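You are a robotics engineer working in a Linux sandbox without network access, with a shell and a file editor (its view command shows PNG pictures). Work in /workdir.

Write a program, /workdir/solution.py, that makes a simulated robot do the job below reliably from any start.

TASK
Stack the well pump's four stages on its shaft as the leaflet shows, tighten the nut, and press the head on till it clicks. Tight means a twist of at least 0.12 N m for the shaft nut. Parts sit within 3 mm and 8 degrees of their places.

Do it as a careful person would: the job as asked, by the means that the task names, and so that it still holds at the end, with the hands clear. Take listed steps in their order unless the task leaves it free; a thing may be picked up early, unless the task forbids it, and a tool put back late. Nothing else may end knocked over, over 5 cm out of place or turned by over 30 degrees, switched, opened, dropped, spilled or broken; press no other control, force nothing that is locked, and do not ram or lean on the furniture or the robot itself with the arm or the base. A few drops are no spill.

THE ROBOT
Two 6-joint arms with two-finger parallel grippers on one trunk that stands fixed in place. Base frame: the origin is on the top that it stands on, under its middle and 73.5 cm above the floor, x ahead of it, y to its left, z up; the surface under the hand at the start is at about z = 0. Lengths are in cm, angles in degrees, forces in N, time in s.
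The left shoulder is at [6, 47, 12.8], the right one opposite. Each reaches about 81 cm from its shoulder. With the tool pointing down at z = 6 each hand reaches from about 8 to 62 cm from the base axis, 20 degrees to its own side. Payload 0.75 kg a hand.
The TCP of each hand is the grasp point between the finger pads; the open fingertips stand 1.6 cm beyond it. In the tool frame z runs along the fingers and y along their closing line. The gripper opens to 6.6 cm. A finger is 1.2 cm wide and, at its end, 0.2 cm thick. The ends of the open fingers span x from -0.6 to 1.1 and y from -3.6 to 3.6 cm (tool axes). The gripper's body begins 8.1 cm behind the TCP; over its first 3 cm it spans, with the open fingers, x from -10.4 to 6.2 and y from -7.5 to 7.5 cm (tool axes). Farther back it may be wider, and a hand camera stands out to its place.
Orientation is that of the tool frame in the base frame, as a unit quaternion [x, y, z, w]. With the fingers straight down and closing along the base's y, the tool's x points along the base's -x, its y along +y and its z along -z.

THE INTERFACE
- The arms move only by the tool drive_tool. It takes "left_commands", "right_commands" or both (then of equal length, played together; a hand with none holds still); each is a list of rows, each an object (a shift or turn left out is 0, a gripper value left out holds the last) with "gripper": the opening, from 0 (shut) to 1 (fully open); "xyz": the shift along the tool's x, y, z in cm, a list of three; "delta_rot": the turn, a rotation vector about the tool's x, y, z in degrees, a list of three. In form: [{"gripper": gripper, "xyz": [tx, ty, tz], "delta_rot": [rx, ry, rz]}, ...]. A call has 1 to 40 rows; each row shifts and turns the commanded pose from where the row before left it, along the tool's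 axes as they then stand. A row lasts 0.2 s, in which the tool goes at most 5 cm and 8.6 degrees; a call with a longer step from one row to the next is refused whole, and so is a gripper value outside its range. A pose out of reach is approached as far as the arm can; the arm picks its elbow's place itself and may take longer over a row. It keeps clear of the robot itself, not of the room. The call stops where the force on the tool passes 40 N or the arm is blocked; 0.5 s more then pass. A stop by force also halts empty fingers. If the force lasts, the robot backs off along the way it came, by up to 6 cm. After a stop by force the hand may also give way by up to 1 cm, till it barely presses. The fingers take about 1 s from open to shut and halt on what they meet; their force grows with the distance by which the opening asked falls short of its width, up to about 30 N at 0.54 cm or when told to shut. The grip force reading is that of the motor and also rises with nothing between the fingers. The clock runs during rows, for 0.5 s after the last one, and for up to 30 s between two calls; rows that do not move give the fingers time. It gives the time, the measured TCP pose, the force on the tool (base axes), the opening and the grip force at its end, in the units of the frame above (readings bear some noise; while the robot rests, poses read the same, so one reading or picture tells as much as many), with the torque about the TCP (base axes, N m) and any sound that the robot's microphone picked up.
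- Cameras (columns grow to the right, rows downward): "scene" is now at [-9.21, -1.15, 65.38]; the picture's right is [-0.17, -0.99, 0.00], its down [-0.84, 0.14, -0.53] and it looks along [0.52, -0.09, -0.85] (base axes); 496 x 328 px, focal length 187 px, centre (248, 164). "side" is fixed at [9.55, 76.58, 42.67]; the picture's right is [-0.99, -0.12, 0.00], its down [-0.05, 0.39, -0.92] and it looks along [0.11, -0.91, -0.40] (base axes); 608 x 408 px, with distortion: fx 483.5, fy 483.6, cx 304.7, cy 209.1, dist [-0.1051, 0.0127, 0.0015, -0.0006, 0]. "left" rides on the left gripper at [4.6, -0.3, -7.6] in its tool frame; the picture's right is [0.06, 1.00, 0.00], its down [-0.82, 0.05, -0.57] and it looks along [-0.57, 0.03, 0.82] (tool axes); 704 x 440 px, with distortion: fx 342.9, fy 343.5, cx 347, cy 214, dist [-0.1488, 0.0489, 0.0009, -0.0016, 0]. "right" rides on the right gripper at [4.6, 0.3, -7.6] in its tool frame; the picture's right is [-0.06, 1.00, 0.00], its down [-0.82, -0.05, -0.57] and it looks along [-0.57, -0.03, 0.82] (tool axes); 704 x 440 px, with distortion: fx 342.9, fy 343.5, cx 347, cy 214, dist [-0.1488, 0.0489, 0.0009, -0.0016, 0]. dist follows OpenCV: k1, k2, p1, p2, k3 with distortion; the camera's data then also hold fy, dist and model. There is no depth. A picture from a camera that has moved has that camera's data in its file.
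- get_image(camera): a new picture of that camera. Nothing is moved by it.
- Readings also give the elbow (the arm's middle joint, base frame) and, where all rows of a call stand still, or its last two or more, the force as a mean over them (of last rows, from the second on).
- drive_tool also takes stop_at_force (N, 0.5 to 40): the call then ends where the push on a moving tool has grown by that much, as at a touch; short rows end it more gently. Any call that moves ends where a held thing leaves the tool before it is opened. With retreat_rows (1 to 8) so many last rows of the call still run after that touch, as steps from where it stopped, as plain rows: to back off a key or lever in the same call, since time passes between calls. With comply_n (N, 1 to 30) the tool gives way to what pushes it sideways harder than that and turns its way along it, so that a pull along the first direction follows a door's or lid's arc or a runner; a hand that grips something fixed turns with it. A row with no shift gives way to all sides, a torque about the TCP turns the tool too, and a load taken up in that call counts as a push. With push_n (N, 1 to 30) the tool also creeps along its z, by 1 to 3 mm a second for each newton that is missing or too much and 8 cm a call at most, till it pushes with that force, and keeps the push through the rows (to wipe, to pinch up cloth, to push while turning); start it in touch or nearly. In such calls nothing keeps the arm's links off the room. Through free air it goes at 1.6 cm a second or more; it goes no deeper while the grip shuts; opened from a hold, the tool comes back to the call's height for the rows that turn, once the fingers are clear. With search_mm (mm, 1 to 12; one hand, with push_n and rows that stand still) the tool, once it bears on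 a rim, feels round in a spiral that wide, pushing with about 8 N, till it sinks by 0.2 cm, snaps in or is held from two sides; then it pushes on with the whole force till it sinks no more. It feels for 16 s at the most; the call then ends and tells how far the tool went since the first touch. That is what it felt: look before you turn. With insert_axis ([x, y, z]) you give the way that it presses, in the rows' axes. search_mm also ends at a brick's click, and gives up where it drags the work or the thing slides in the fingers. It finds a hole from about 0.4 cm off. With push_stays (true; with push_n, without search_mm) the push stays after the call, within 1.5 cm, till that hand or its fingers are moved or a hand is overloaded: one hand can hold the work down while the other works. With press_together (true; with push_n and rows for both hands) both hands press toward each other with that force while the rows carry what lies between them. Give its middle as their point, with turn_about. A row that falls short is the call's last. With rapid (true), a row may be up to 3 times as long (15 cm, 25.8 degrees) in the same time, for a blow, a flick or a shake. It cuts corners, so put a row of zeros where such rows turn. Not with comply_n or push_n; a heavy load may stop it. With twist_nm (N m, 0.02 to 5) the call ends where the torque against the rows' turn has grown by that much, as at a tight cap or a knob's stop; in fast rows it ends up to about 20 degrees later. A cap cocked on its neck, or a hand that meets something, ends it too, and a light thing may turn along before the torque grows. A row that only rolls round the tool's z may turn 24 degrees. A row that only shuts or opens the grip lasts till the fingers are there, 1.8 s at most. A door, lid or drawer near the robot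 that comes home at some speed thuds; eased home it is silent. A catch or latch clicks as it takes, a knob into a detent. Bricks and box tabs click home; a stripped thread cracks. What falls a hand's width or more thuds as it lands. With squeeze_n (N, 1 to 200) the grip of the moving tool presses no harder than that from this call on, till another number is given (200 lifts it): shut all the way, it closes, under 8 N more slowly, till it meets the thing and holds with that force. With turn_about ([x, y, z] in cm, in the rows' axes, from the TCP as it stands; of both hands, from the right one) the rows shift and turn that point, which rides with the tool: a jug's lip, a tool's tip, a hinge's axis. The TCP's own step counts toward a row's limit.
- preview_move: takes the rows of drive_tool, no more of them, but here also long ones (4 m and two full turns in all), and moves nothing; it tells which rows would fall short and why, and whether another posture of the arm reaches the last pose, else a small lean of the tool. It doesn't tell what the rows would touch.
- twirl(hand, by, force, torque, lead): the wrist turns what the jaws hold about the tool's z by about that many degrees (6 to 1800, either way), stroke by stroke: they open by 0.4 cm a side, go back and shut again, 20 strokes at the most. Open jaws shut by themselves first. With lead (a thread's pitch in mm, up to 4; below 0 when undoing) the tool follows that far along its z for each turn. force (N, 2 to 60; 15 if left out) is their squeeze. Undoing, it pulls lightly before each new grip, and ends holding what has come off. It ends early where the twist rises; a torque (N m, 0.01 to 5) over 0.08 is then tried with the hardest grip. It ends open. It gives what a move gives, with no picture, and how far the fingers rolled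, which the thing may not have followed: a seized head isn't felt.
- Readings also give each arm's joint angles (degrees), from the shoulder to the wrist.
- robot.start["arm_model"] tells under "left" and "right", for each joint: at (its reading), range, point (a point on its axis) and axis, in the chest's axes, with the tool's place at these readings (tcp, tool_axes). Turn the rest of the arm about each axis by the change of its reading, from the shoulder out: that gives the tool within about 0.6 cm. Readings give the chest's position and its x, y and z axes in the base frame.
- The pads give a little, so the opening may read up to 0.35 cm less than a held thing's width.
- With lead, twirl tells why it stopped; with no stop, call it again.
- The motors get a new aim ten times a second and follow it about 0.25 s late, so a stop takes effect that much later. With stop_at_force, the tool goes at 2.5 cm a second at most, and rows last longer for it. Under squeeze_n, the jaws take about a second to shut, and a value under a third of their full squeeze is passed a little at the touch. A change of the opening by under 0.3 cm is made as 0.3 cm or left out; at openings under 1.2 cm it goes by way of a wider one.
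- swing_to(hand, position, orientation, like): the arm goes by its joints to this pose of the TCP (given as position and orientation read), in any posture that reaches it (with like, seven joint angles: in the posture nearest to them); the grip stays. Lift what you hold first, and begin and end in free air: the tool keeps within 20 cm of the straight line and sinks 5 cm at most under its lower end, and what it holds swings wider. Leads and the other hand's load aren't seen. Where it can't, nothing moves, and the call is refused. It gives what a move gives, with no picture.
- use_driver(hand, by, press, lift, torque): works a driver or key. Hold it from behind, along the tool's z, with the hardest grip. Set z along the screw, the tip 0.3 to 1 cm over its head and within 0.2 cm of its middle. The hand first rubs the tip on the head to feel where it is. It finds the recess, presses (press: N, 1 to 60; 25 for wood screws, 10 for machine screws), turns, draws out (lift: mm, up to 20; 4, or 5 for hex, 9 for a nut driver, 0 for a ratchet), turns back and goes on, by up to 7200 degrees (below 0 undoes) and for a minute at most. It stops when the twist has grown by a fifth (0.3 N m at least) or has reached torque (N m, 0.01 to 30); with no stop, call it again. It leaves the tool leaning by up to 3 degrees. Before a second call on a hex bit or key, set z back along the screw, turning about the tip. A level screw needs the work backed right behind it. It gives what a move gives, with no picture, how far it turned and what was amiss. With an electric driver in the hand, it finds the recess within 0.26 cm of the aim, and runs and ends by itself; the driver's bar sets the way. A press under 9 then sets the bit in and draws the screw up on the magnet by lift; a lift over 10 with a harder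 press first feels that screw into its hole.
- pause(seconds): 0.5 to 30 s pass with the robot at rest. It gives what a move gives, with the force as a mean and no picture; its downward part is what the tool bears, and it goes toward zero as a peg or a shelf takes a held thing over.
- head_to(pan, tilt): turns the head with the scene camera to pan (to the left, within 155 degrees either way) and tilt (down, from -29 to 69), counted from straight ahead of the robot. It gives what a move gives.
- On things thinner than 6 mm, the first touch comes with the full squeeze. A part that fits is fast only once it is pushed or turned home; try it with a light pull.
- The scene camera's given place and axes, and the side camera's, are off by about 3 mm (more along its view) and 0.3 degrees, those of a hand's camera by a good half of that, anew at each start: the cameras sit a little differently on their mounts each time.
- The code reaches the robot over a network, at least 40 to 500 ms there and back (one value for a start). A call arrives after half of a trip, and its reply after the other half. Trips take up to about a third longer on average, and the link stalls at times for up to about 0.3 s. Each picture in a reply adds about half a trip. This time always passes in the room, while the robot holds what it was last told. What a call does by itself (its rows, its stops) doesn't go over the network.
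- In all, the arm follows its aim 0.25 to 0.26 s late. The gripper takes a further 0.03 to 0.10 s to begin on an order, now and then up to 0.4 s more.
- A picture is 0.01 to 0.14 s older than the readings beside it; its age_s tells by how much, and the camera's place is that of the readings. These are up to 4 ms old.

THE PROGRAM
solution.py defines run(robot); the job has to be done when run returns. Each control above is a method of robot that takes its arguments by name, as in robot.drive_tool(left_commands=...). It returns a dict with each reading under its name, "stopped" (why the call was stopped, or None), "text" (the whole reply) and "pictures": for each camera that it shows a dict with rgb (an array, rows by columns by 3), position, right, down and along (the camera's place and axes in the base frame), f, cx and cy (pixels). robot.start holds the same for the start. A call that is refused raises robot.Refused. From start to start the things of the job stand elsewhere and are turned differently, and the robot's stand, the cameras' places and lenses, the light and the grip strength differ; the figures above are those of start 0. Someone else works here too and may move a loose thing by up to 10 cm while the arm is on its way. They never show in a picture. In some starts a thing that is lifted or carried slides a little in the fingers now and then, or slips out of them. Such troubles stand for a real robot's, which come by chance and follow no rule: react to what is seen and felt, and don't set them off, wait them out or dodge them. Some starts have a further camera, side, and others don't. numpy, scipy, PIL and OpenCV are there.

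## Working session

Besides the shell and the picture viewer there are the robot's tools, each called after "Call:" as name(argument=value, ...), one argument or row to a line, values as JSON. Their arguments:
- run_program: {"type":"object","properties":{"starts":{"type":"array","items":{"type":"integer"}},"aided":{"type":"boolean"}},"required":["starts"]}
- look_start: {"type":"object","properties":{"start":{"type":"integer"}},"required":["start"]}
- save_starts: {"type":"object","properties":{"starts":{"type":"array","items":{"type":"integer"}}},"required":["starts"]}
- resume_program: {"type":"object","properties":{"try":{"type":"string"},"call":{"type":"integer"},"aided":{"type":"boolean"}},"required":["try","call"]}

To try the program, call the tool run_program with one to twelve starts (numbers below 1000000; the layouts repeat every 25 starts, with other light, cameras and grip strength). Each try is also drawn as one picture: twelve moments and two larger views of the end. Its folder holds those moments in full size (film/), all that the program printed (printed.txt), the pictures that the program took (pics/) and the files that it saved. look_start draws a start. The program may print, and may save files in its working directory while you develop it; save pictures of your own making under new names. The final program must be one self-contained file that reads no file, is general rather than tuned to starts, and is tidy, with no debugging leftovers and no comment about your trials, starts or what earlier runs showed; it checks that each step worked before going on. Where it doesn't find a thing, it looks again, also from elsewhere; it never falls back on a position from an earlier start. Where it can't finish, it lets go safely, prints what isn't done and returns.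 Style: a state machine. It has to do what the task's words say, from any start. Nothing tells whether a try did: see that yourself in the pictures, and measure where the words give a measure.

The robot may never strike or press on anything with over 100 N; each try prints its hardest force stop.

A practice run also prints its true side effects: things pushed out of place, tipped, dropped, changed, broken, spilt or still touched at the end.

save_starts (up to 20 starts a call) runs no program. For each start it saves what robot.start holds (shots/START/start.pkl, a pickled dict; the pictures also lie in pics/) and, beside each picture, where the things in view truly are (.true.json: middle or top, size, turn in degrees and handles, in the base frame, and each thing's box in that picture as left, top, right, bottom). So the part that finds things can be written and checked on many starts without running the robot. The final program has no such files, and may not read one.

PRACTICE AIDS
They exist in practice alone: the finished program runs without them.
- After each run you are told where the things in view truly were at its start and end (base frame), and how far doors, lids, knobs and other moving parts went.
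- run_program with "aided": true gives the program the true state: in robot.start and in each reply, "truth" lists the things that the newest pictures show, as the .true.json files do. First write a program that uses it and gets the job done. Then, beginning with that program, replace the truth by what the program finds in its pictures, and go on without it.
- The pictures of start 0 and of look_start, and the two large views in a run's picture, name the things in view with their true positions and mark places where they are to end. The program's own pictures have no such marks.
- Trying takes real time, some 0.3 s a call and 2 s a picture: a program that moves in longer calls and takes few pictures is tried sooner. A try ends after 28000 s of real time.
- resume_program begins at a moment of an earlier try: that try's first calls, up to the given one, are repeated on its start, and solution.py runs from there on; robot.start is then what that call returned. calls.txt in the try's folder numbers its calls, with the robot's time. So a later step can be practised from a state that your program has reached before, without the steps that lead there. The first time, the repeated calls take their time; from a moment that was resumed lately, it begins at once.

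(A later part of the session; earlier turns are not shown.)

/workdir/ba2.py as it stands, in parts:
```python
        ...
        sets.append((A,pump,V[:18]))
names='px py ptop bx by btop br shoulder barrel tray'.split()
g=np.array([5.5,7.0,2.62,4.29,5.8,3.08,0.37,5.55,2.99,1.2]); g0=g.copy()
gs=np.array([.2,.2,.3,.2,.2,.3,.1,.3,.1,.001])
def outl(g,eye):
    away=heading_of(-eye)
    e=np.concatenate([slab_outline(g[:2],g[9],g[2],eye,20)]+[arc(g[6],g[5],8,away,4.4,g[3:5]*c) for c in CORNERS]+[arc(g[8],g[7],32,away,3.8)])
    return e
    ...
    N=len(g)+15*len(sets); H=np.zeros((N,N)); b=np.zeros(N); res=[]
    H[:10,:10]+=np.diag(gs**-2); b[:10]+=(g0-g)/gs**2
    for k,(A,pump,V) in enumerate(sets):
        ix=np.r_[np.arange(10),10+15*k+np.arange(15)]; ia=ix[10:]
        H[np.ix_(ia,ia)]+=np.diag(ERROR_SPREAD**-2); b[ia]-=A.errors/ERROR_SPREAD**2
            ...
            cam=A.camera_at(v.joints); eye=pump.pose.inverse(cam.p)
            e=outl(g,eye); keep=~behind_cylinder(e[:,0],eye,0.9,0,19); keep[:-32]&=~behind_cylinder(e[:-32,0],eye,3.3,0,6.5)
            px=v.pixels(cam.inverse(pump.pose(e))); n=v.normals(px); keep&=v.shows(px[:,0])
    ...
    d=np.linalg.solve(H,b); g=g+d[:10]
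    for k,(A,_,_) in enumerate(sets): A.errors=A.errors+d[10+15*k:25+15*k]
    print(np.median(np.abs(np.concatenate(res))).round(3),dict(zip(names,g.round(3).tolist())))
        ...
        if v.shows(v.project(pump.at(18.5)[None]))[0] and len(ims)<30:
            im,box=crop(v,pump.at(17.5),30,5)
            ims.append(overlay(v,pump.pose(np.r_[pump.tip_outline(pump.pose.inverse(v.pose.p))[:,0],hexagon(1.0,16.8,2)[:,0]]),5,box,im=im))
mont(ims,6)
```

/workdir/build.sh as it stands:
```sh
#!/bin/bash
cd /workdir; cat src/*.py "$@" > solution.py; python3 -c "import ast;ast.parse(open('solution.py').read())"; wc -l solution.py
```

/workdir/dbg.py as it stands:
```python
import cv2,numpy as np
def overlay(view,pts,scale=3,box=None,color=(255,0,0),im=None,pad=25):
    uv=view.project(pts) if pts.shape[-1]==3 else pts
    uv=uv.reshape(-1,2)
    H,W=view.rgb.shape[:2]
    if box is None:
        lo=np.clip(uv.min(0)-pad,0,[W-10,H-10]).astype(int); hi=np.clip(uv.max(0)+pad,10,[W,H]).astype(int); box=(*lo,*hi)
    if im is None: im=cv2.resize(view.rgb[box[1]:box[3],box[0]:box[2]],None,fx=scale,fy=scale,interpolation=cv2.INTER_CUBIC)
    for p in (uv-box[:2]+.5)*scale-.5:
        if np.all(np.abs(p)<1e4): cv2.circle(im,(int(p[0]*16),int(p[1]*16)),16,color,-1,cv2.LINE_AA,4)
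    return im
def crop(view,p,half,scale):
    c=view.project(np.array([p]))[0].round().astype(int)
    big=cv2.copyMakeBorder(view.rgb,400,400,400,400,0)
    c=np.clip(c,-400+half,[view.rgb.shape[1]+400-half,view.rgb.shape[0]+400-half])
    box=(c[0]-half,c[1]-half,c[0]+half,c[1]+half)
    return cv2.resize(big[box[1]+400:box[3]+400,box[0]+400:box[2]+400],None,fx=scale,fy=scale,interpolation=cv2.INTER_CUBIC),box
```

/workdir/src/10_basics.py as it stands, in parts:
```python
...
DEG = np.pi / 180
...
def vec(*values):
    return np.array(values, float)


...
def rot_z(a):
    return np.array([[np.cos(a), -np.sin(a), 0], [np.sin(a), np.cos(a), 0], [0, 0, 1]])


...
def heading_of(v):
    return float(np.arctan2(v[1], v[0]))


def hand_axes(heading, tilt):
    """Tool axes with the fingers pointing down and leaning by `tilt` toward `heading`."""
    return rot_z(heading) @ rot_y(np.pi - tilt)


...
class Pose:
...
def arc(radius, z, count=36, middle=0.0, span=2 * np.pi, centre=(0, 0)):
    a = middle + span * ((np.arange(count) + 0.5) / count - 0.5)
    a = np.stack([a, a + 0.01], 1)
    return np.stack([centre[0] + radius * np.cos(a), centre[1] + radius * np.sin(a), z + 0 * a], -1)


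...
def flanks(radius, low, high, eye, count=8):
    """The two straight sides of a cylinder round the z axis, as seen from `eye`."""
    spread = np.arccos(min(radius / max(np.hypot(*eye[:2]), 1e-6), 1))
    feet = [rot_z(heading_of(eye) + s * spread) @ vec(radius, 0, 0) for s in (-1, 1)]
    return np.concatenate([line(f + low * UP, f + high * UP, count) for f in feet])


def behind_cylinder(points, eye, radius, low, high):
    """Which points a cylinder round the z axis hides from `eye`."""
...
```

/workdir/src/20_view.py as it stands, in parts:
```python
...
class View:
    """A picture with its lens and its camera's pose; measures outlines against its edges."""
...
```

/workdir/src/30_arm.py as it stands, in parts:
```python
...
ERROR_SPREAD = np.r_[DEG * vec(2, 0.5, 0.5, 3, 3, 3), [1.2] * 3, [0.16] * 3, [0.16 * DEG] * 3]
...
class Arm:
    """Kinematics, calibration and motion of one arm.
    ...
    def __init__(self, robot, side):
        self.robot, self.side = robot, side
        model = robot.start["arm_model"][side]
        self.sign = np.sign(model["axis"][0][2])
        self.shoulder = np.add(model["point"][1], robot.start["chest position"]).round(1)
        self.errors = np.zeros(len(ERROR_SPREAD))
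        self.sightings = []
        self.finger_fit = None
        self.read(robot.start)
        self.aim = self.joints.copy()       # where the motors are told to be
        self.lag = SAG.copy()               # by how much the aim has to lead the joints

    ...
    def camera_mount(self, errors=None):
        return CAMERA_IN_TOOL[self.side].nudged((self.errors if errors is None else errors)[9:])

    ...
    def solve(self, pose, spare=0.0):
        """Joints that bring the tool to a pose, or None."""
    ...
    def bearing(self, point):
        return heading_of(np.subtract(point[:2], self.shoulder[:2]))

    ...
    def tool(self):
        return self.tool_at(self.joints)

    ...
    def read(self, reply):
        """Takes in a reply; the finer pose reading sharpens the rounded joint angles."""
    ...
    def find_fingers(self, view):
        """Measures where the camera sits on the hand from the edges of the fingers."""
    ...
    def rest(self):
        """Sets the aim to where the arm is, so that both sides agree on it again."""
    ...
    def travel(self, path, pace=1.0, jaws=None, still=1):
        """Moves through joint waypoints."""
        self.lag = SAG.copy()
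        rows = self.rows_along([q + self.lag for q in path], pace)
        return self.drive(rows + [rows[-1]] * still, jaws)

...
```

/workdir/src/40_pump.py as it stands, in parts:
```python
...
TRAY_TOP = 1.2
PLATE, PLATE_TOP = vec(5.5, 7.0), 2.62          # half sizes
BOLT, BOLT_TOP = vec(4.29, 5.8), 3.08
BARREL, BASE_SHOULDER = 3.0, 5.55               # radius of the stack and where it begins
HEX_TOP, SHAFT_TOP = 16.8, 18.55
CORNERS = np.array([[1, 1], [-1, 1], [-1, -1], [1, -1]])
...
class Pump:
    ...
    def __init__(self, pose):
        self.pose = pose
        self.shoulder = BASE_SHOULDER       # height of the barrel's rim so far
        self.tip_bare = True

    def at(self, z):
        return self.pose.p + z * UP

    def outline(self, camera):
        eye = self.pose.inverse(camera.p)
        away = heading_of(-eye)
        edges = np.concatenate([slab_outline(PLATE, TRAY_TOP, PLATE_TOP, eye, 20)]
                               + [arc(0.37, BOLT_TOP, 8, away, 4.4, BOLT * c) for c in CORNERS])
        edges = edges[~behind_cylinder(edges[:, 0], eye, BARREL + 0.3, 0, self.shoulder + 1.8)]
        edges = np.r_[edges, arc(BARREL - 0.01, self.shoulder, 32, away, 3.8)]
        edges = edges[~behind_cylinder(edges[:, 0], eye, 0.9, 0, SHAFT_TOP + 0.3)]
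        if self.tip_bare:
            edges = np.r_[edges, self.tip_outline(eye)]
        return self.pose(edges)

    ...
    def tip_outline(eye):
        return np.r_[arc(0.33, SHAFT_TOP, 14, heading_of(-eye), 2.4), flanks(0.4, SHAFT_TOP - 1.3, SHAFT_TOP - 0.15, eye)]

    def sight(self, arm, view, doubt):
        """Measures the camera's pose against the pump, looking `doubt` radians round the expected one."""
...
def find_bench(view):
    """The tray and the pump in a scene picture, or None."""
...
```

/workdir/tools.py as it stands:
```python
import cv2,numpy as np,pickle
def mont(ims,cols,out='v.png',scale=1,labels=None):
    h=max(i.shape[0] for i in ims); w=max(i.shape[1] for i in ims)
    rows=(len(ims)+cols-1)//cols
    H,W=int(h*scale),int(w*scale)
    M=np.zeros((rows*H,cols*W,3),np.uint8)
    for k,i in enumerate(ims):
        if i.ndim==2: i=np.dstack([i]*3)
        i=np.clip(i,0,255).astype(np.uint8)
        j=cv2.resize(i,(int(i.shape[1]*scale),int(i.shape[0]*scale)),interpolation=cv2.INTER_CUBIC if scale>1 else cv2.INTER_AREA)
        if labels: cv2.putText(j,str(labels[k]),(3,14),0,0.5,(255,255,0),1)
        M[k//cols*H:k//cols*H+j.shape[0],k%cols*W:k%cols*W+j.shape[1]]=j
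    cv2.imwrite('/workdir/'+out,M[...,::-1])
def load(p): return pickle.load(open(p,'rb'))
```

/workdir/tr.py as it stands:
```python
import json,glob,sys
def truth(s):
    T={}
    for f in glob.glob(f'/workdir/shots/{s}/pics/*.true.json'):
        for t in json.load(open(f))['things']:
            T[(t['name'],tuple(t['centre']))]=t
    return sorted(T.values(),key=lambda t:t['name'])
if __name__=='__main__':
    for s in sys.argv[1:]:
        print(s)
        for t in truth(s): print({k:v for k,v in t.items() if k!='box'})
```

View /workdir/v.png

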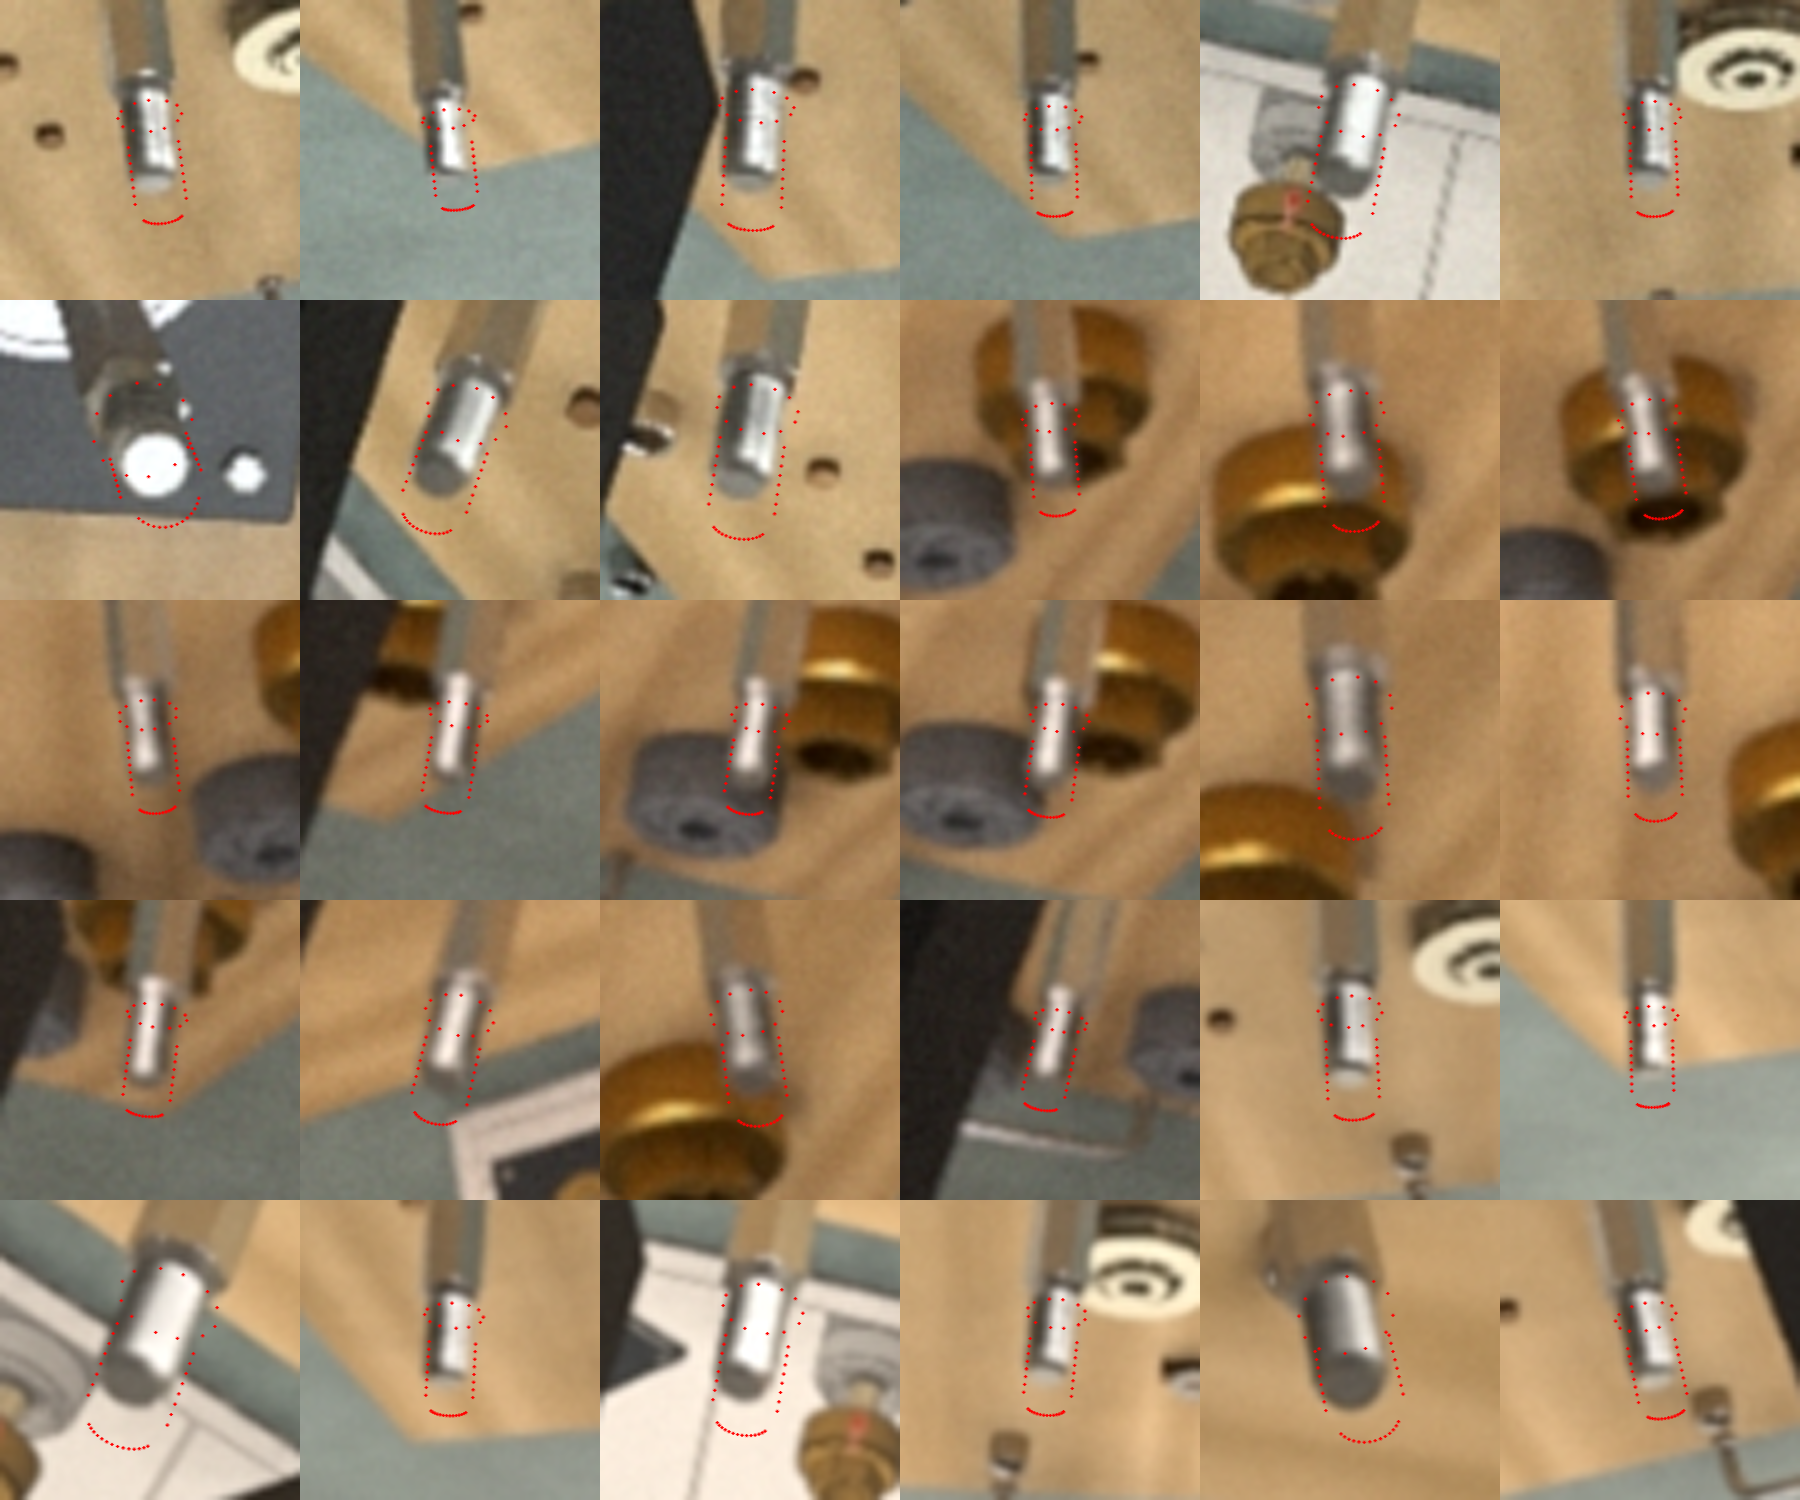

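```bash
cd /workdir && sed -i 's/^PLATE, PLATE_TOP = vec(5.5, 7.0), 2.62 /PLATE, PLATE_TOP = vec(5.5, 7.0), 2.09 /; s/^BOLT, BOLT_TOP = vec(4.29, 5.8), 3.08/BOLT, BOLT_TOP = vec(4.3, 5.8), 2.52/; s/^BARREL, BASE_SHOULDER = 3.0, 5.55 /BARREL, BASE_SHOULDER = 3.0, 4.99 /; s/^HEX_TOP, SHAFT_TOP = 16.8, 18.55/HEX_TOP, SHAFT_TOP = 16.2, 18.0/' src/40_pump.py && ./build.sh && python3 - <<'EOF'
s=open('/workdir/ba2.py').read()
s=s.replace("tray'.split()","tray tipz tipr thr'.split()").replace("[5.5,7.0,2.62,4.29,5.8,3.08,0.37,5.55,2.99,1.2]","[5.5,7.0,2.09,4.3,5.8,2.52,0.37,4.99,2.99,1.2,18.0,0.33,0.39]").replace(".1,.001])",".1,.001,.3,.1,.1])")
s=s.replace("+[arc(g[8],g[7],32,away,3.8)])","+[arc(g[8],g[7],32,away,3.8),arc(g[11],g[10],14,away,2.4),flanks(g[12],16.7,17.85,eye)])")
s=s.replace("H[:10,:10]","H[:13,:13]").replace("b[:10]","b[:13]").replace("np.arange(10),10+15*k","np.arange(13),13+15*k").replace("ix[10:]","ix[13:]").replace("z[10:]","z[13:]").replace("z[:10]","z[:13]").replace("d[:10]","d[:13]").replace("d[10+15*k:25+15*k]","d[13+15*k:28+15*k]")
s=s.replace("keep[:-32]&=~behind_cylinder(e[:-32,0],eye,3.3,0,6.5)","keep[:-62]&=~behind_cylinder(e[:-62,0],eye,3.3,0,6.5); keep[-30:]=True").replace("1.0,16.8","1.0,16.2").replace("pump.at(17.5)","pump.at(17)")
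open('/workdir/ba2.py','w').write(s)
EOF
python3 ba2.py
```

```text
612 solution.py
1 right 20 0.96 [ 1.32  0.3  -0.49 -3.52  4.32  1.15] [ 1.35  0.24 -0.65  0.1   0.04  0.03] [-0.03  0.05  0.15]
1 left 29 0.89 [ 0.02 -0.04 -0.41  0.1   0.3   0.15] [-0.13 -0.07 -0.33 -0.03  0.   -0.15] [-0.06 -0.07  0.04]
4 right 22 0.97 [ 0.36 -0.06 -0.01 -0.6   0.54  0.82] [ 0.24  0.05 -0.35  0.17  0.1   0.02] [ 0.04 -0.2   0.13]
4 left 26 0.92 [ 0.31 -0.1  -0.36 -0.69 -0.35 -2.26] [-0.34 -0.03 -0.37 -0.01 -0.13 -0.02] [ 0.03  0.03 -0.16]
6 right 22 0.97 [ 0.31 -0.26 -0.05 -0.83  0.64  1.88] [ 0.2   0.11 -0.46  0.18 -0.09 -0.27] [ 0.09 -0.02 -0.03]
6 left 30 0.91 [-0.4   0.16 -0.44  1.56  1.6  -1.8 ] [ 0.38 -0.25 -0.34  0.08  0.12 -0.19] [-0.12  0.19 -0.14]
0.275 {'px': 5.503, 'py': 7.004, 'ptop': 2.095, 'bx': 4.304, 'by': 5.805, 'btop': 2.52, 'br': 0.371, 'shoulder': 4.986, 'barrel': 2.997, 'tray': 1.2, 'tipz': 18.022, 'tipr': 0.294, 'thr': 0.383}
0.231 {'px': 5.504, 'py': 7.006, 'ptop': 2.094, 'bx': 4.305, 'by': 5.808, 'btop': 2.518, 'br': 0.371, 'shoulder': 4.984, 'barrel': 2.999, 'tray': 1.2, 'tipz': 18.029, 'tipr': 0.282, 'thr': 0.382}
0.226 {'px': 5.504, 'py': 7.007, 'ptop': 2.094, 'bx': 4.306, 'by': 5.808, 'btop': 2.517, 'br': 0.371, 'shoulder': 4.983, 'barrel': 3.0, 'tray': 1.2, 'tipz': 18.032, 'tipr': 0.276, 'thr': 0.382}
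0.225 {'px': 5.505, 'py': 7.008, 'ptop': 2.093, 'bx': 4.306, 'by': 5.809, 'btop': 2.516, 'br': 0.371, 'shoulder': 4.982, 'barrel': 3.0, 'tray': 1.2, 'tipz': 18.032, 'tipr': 0.274, 'thr': 0.383}
0.224 {'px': 5.505, 'py': 7.008, 'ptop': 2.092, 'bx': 4.306, 'by': 5.809, 'btop': 2.516, 'br': 0.371, 'shoulder': 4.982, 'barrel': 3.0, 'tray': 1.2, 'tipz': 18.033, 'tipr': 0.273, 'thr': 0.383}
[ 1.3   0.4  -0.46 -3.49  4.21  1.09] [ 1.31  0.18 -0.53  0.1   0.05  0.04] [-0.05  0.04  0.18]
[-0.05 -0.46 -0.01  0.03  0.04  0.13] [-0.01  0.02 -0.53 -0.03  0.01 -0.15] [-0.04 -0.11  0.05]
[ 0.24  0.2  -0.21 -0.65  0.54  0.76] [ 0.08  0.03 -0.25  0.17  0.09  0.02] [-0.05 -0.23  0.12]
[ 0.3  -0.34  0.04 -0.78 -0.65 -2.28] [-0.26  0.06 -0.34 -0.01 -0.12 -0.02] [ 0.09 -0.02 -0.12]
[ 0.29 -0.12 -0.05 -0.82  0.56  1.87] [ 0.17  0.04 -0.3   0.18 -0.1  -0.26] [ 0.06 -0.02 -0.04]
[-0.38  0.09 -0.24  1.48  1.35 -1.8 ] [ 0.37 -0.12 -0.31  0.09  0.14 -0.18] [-0.07  0.1  -0.11]
```

View /workdir/v.png

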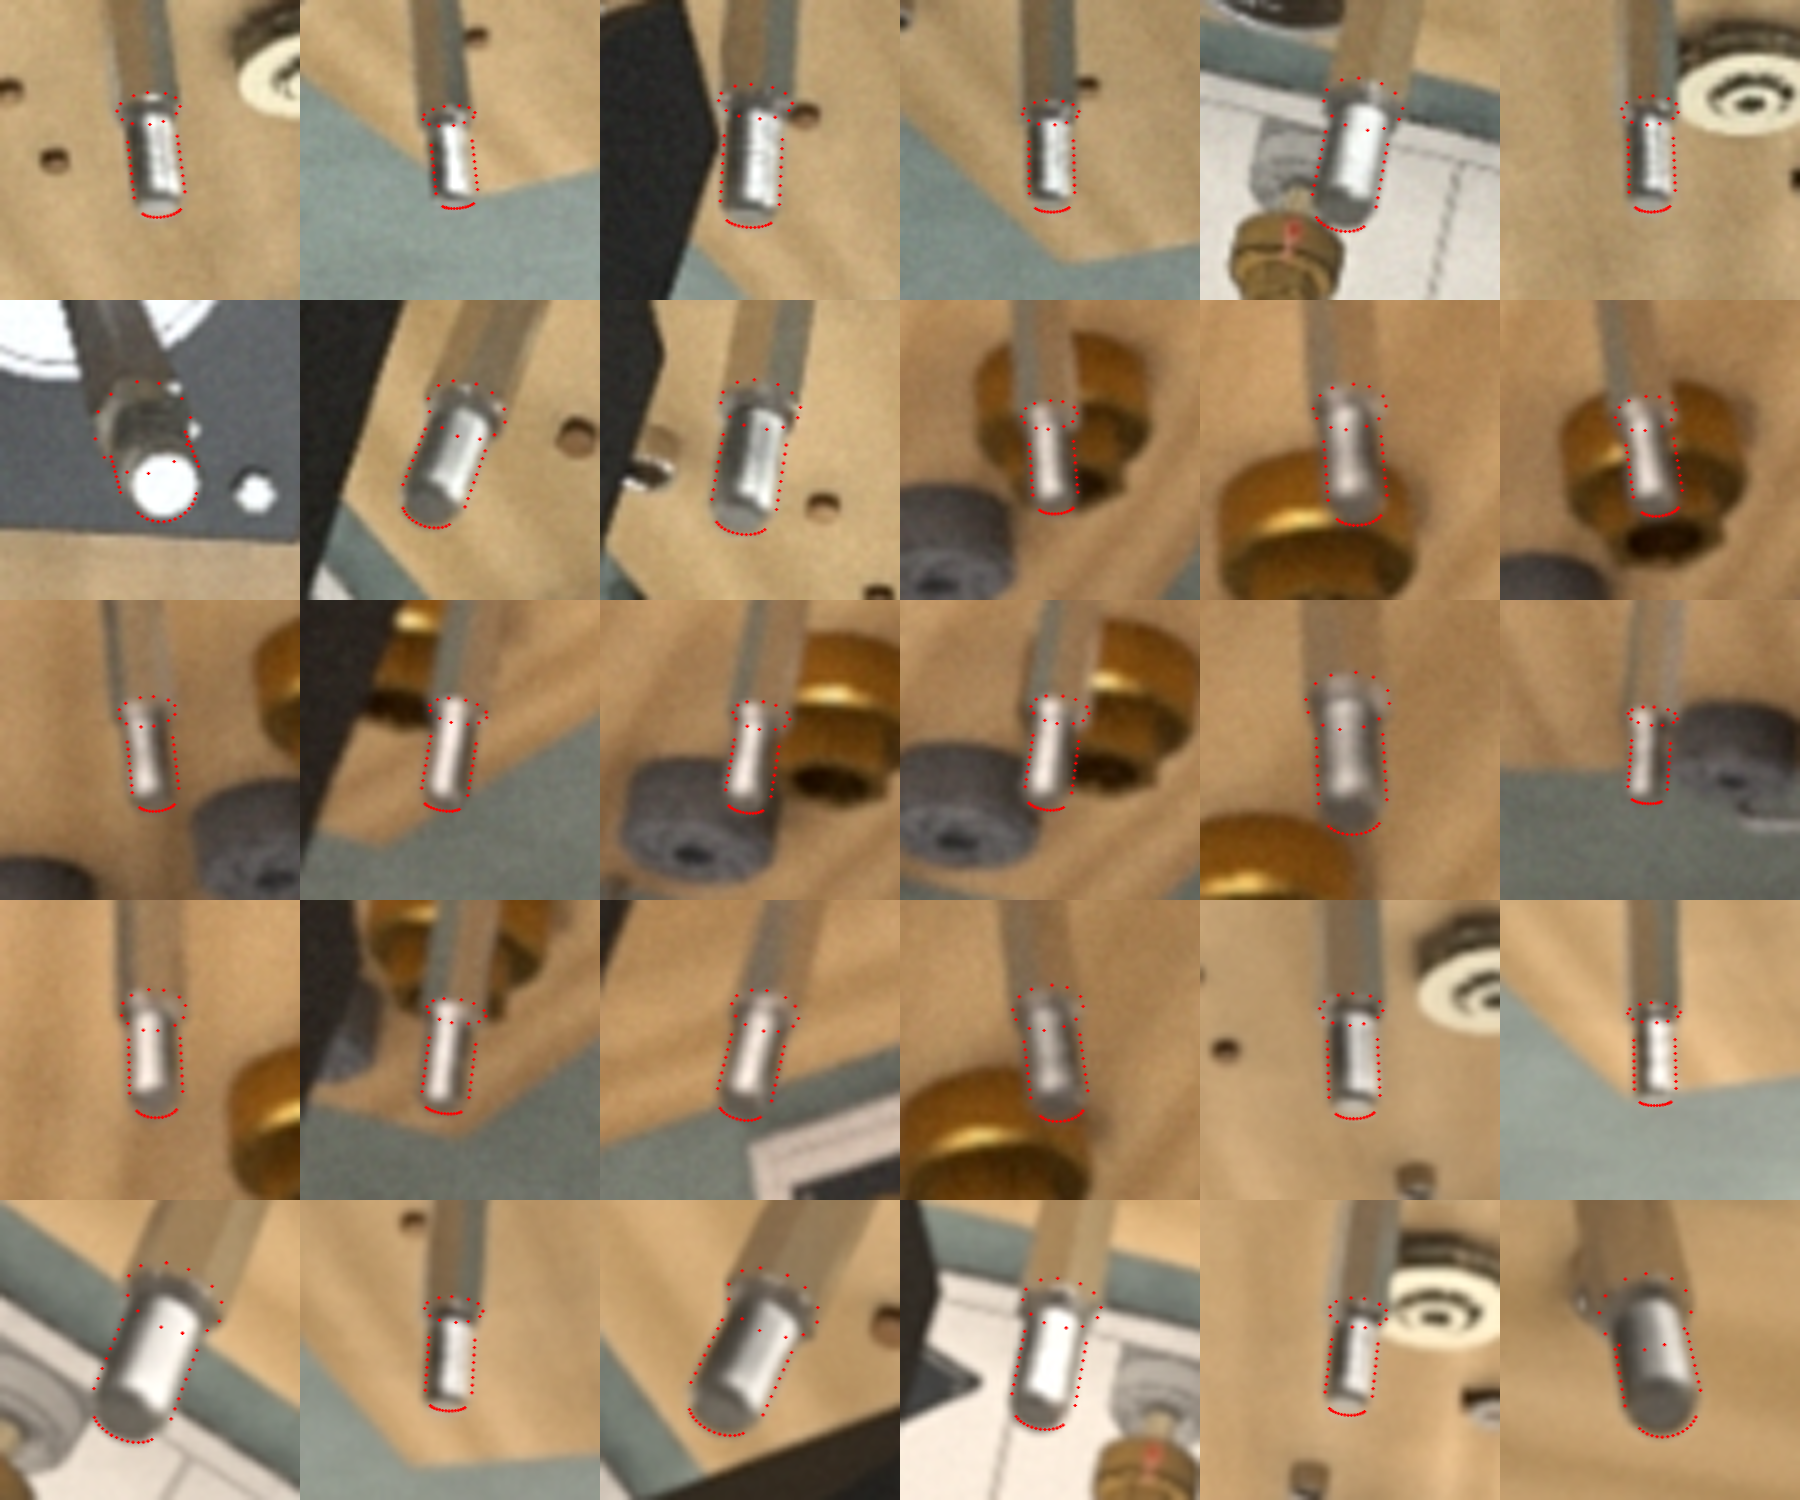

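```bash
cd /workdir
python3 - <<'EOF'
from tr import *
import numpy as np, collections
Y={**{k:-15 for k in (14,22)},**{k:-10 for k in (0,1,2,3,5,7,9,17,20,21,23,24)},16:-5,**{k:0 for k in (4,8,10,11,12,13,15,18)},6:5,19:5}
D=collections.defaultdict(list)
for s in range(25):
    T=truth(s)
    P=np.array([t['centre'] for t in T]); R=np.array([t['size'][0]/2 for t in T])
    gap=np.linalg.norm(P[:,None,:2]-P[None,:,:2],axis=2)-R[:,None]-R[None]+99*np.eye(len(P))
    i,j=np.unravel_index(gap.argmin(),gap.shape)
    print(s,Y[s],len(T),'min gap %.1f'%gap.min(),T[i]['name'],T[j]['name'],' | ',[(t['name'].split()[1],t['centre'][0],round(t['centre'][1]-Y[s],1),t['centre'][2],t['tilt']) for t in T if t['tilt'] or 'head' in t['name']])
    for t in T: D[t['name']].append([t['centre'][0],t['centre'][1]-Y[s],t['centre'][2]])
for k,v in D.items(): v=np.array(v); print(k,len(v),v.min(0),v.max(0))
print([t for s in range(40) for t in truth(s) if 'head' in t['name']][:2])
EOF
python3 - <<'EOF'
import sys; sys.path.insert(0,'/workdir')
from tools import *
import cv2
ims=[cv2.imread(f'/workdir/shots/{s}/pics/000_scene.png')[...,::-1][:260,60:440] for s in range(20,40)]
mont(ims,5,labels=list(range(20,40)))
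EOF
```

```text
0 -10 16 min gap 4.1 steel spacer steel spacer  |  [('diffuser', 15.7, -21.3, 2.0, 12)]
1 -10 16 min gap 3.3 bearing spider steel spacer  |  [('bush', 15.0, 35.1, 0.8, 180)]
2 -10 16 min gap 3.5 steel spacer steel spacer  |  [('spacer', 53.5, 6.7, 0.8, 90)]
3 -10 16 min gap 3.5 steel spacer steel spacer  |  [('spacer', 53.7, 23.5, 0.8, 90)]
4 0 16 min gap 2.7 bearing spider steel spacer  |  []
5 -10 16 min gap 4.2 stage impeller stage impeller  |  [('diffuser', 15.9, -22.8, 2.0, 12)]
6 5 16 min gap 2.5 bearing spider steel spacer  |  []
7 -10 16 min gap 3.9 bearing spider steel spacer  |  [('nut', 17.1, -16.7, 0.8, 90)]
8 0 16 min gap 3.8 stage diffuser stage diffuser  |  []
9 -10 16 min gap 2.9 steel spacer steel spacer  |  [('spacer', 53.6, 4.4, 0.8, 90)]
10 0 16 min gap 2.4 bearing spider stage diffuser  |  [('diffuser', 16.1, -6.7, 2.0, 13), ('diffuser', 16.9, 4.4, 2.1, 16)]
11 0 16 min gap 2.8 steel spacer steel spacer  |  [('diffuser', 16.8, -21.3, 2.1, 15), ('diffuser', 15.8, -0.9, 2.0, 12)]
12 0 16 min gap 1.9 steel spacer steel spacer  |  [('head', 31.0, -27.1, 3.3, 0)]
13 0 16 min gap 3.1 steel spacer steel spacer  |  [('diffuser', 16.1, -15.8, 2.0, 13)]
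14 -15 16 min gap 3.7 shaft washer steel spacer  |  [('bush', 16.5, 28.6, 0.9, 90), ('diffuser', 16.5, 3.0, 2.1, 14), ('diffuser', 16.4, -19.6, 2.1, 14), ('spacer', 53.4, 17.9, 0.8, 90)]
15 0 16 min gap 2.0 stage diffuser stage impeller  |  [('diffuser', 16.4, -5.7, 2.1, 14)]
16 -5 16 min gap 2.1 steel spacer steel spacer  |  [('spacer', 56.0, 23.9, 0.6, 180)]
17 -10 16 min gap 2.6 steel spacer steel spacer  |  []
18 0 16 min gap 3.3 stage diffuser steel spacer  |  []
19 5 16 min gap 2.8 bearing spider stage diffuser  |  [('diffuser', 16.9, 5.6, 2.1, 16)]
20 -10 16 min gap 4.2 stage impeller stage impeller  |  []
21 -10 16 min gap 2.9 bearing spider steel spacer  |  []
22 -15 16 min gap 2.3 steel spacer shaft washer  |  [('diffuser', 15.9, -21.4, 2.0, 13)]
23 -10 16 min gap 4.2 stage impeller stage impeller  |  [('nut', 16.1, -23.9, 0.8, 90), ('diffuser', 16.5, 3.8, 2.1, 14), ('diffuser', 16.2, -11.1, 2.0, 13), ('spacer', 53.5, -5.3, 0.8, 90)]
24 -10 16 min gap 3.9 steel spacer steel spacer  |  []
bearing spider 25 [ 42.7 -19.8   2.5] [49.5  4.5  2.5]
bronze bush 25 [15.  25.   0.8] [27.7 40.4  2. ]
shaft nut 25 [ 16.1 -38.1   0.8] [29.1 -1.5  2. ]
shaft washer 24 [32.2 31.5  2.1] [32.2 31.5  2.1]
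stage diffuser 100 [ 14.8 -40.    1.4] [49.1  6.5  2.6]
stage impeller 100 [25.2 14.   2.4] [34.4 23.2  2.4]
steel spacer 100 [ 31.3 -12.7   0.6] [56.  40.1  1.8]
discharge head 1 [ 31.  -27.1   3.3] [ 31.  -27.1   3.3]
[{'name': 'discharge head', 'centre': [31.0, -27.1, 3.3], 'size': [6.0, 6.0, 4.1], 'yaw': -156.0, 'tilt': 0, 'foot_top_z': [1.2, 5.3]}]
```

View /workdir/v.png

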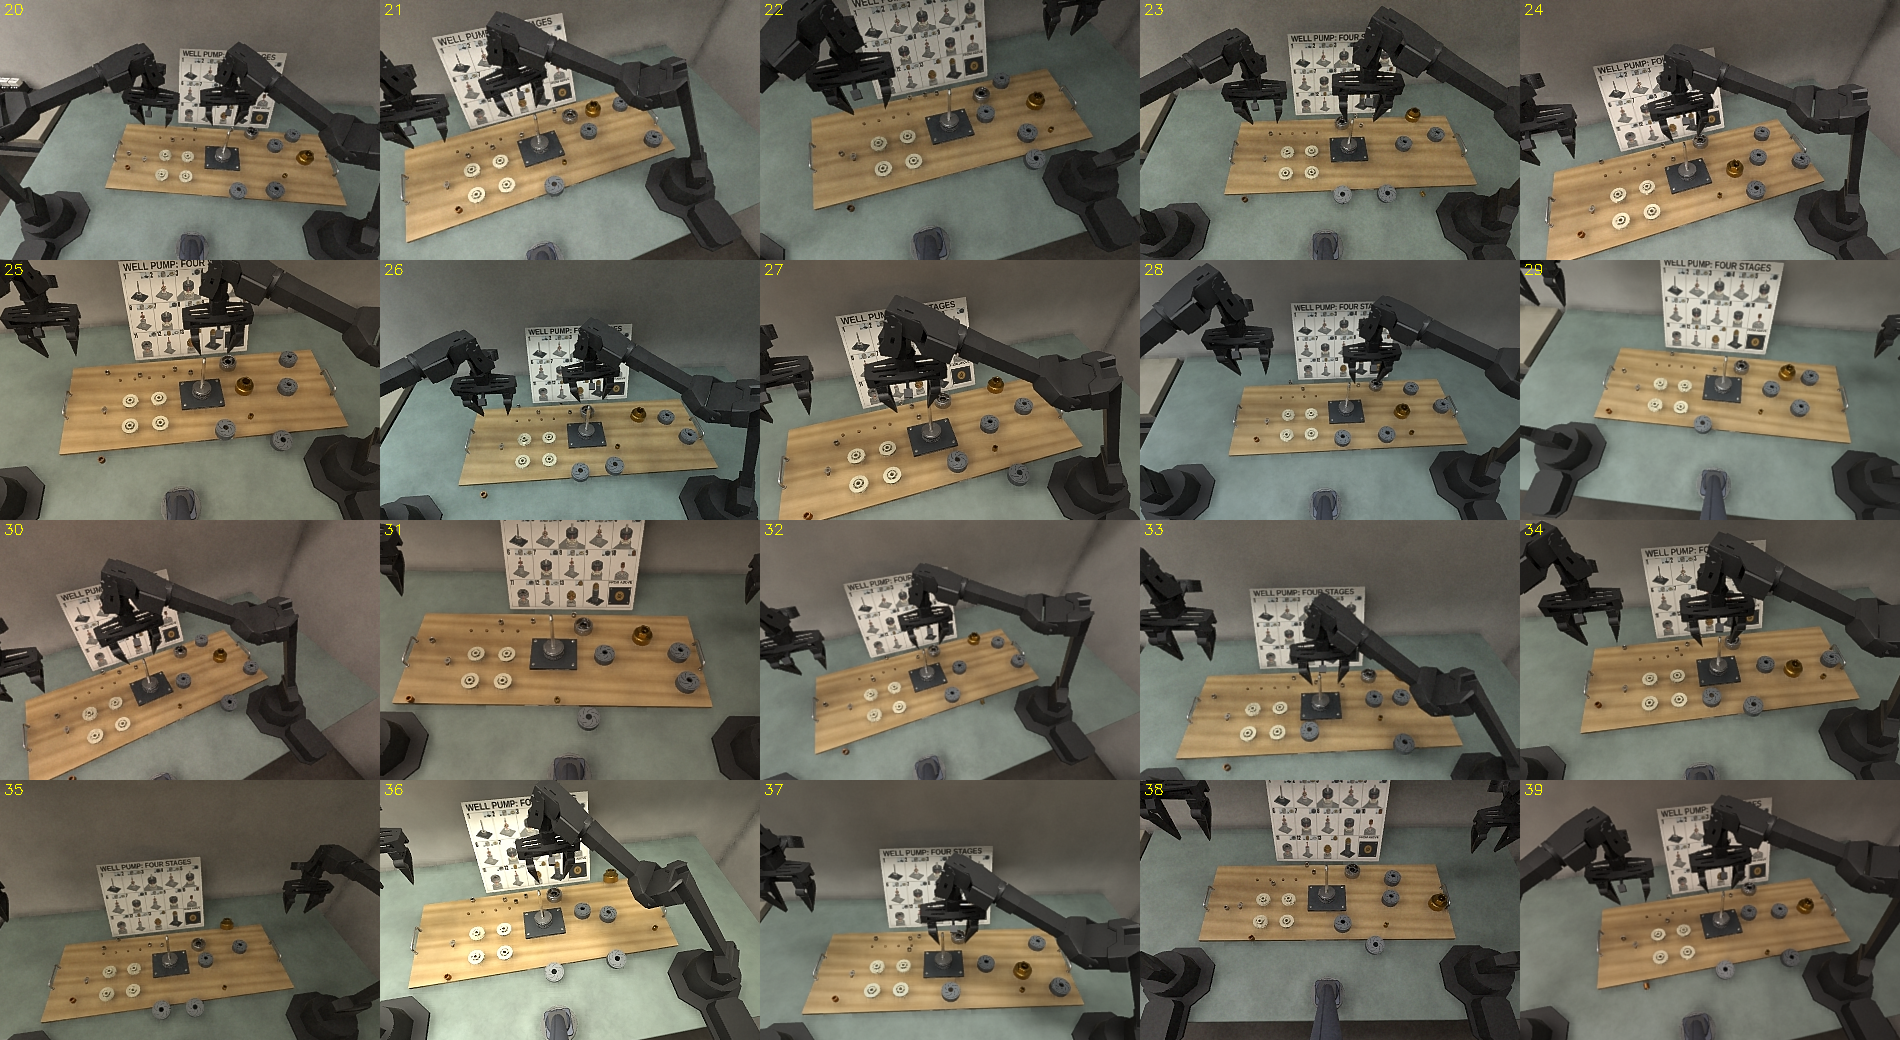

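```bash
cd /workdir && python3 - <<'EOF'
s=open('src/40_pump.py').read()
s=s.replace("arc(0.33, SHAFT_TOP, 14, heading_of(-eye), 2.4), flanks(0.4, SHAFT_TOP - 1.3, SHAFT_TOP - 0.15, eye)","arc(0.31, SHAFT_TOP, 14, heading_of(-eye), 2.4), flanks(0.39, SHAFT_TOP - 1.2, SHAFT_TOP - 0.15, eye)")
s=s.replace("def outline(self, camera):","def outline(self, camera, with_tip=False):").replace("        if self.tip_bare:\n","        if with_tip:\n").replace("        self.tip_bare = True\n","")
s=s.replace("arc(BARREL - 0.01, self.shoulder","arc(BARREL, self.shoulder")
open('src/40_pump.py','w').write(s)
s=open('src/30_arm.py').read()
s=s.replace("        self.errors = np.zeros(len(ERROR_SPREAD))","        self.errors = np.zeros(len(ERROR_SPREAD))")
open('src/30_arm.py','w').write(s)
EOF
cat > dev/e5.py <<'EOF'

import pickle, time
LOG=[]
def viewpoint(arm,target,heading,tilt,height,look=15*DEG,aside=0.0):
    R=hand_axes(heading,tilt)
    ray=R@vec(-np.sin(look),np.tan(aside),np.cos(look))
    off=R@arm.camera_mount().p
    cam=target-ray*(height+off[2]-target[2])/-ray[2]
    return Pose(cam-off,R)
def goto_view(arm,target,dh,tilt,height,look,aside=0):
    for t in np.arange(tilt,55,5):
        q=arm.solve(viewpoint(arm,target,arm.bearing(target)+dh*DEG,t*DEG,height,look*DEG,aside*DEG),1.0)
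        if q is not None:
            arm.travel([q],still=2); return t
def note(arm,view,name):
    LOG.append(dict(name=name,side=arm.side,joints=view.joints,opening=view.opening,errors=arm.errors.copy(),aim=arm.aim.copy(),
        pic=dict(rgb=view.rgb,f=view.focal[0],fy=view.focal[1],cx=view.centre[0],cy=view.centre[1],dist=view.lens,position=view.pose.p,right=view.pose.R[:,0],down=view.pose.R[:,1],along=view.pose.R[:,2]),
        truth=arm.reply.get('truth')))
def park_q(arm):
    out=np.sign(arm.shoulder[1])*10*DEG
    return arm.solve(Pose(arm.shoulder*vec(1,1,0)+rot_z(out)@vec(24,0,25),hand_axes(out,0)))
def run(robot):
    arms=[Arm(robot,'right'),Arm(robot,'left')]
    for A in arms:
        t=A.tool; h=A.bearing(t.p)
        up=None
        for back in (0,2,4,6,8):
            up=A.solve(Pose(t.p*vec(1,1,0)+rot_z(h)@vec(-back,0,max(t.p[2],25)),t.R))
            if up is not None: break
        A.travel([up,park_q(A)]); print(A.side,'parked',((A.joints-park_q(A))/DEG).round(2),A.reply['t'])
        A.rest(); print(' rest',((A.joints-park_q(A))/DEG).round(2),A.reply['t'])
    r=robot.head_to(pan=0,tilt=55); print(list(r.get('pictures',{})))
    pic=robot.get_image(camera='scene')['pictures']['scene']
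    bench,pump=find_bench(View(pic)); print(pump.pose.p,bench.tray.p,bench.half)
    for A in arms:
        for k,(dh,tilt,height,look,aside) in enumerate([(0,15,25,18,0),(45,10,24,12,8),(-45,10,24,12,-8),(-30,35,23,15,10),(30,35,23,15,-10),(0,0,22,22,0)]):
            t=goto_view(A,pump.at(4),dh,tilt,height,look,aside)
            if t is None: print('unreachable'); continue
            v=A.look()
            if not A.finger_fit: A.find_fingers(v)
            ok=pump.sight(A,v,(7,4,3,2,1.5,1)[k]*DEG); f=v.fit_of_pump
            print(A.side,t,ok,'sup %.2f seen %d'%(f.support,f.seen),f.x[:3].round(2),(f.x[3:]/DEG).round(2),'lag',((A.aim-A.joints)/DEG).round(2),A.reply['t'])
            note(A,v,'cal')
        print((A.errors[:6]/DEG).round(2),A.errors[6:12].round(2),(A.errors[12:]/DEG).round(2))
        sg=np.sign(A.shoulder[1])
        for x,y in [(47,8),(24,8),(22,22),(45,22),(47,35),(24,35)]:
            target=pump.pose(vec(x-35.2,sg*y,1.2))
            t=goto_view(A,target,0,-10,23,20)
            v=A.look(); note(A,v,'survey'); print('survey',x,y,t,A.tool.p.round(1))
        A.travel([park_q(A)])
    A=arms[1]
    if 'side' in robot.start['pictures']:
        for yaw,jaw,tilt in [(0,6.6,-15),(-90,6.6,0),(-90,1.6,0),(-45,1.6,0),(0,1.6,0),(90,1.6,0),(-135,1.6,0)]:
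            q=A.solve(Pose(vec(27,40,18),hand_axes(yaw*DEG,0)))
            A.travel([q],jaws=jaw,still=4)
            LOG.append(dict(name='side',tool=(A.tool.p,A.tool.R),opening=A.opening,pic=robot.get_image(camera='side')['pictures']['side']))
        B=arms[0]
        B.travel([B.solve(Pose(vec(27,-6,22),hand_axes(90*DEG,50*DEG)))],still=2)
        for yaw,jaw in [(0,1.6),(-45,1.6),(-90,1.6),(-90,6.6),(45,6.6),(90,6.6)]:
            q=A.solve(Pose(vec(27,18,22),hand_axes(yaw*DEG,0)))
            A.travel([q],jaws=jaw,still=4)
            v=B.look(); note(B,v,'other'); LOG[-1].update(tool=(A.tool.p,A.tool.R),opening=A.opening)
    pickle.dump((LOG,pump.pose.p,pump.pose.R,bench.tray.p,bench.half,pic),open('log.pkl','wb'))
EOF
./build.sh dev/e5.py
```

```text
674 solution.py
```

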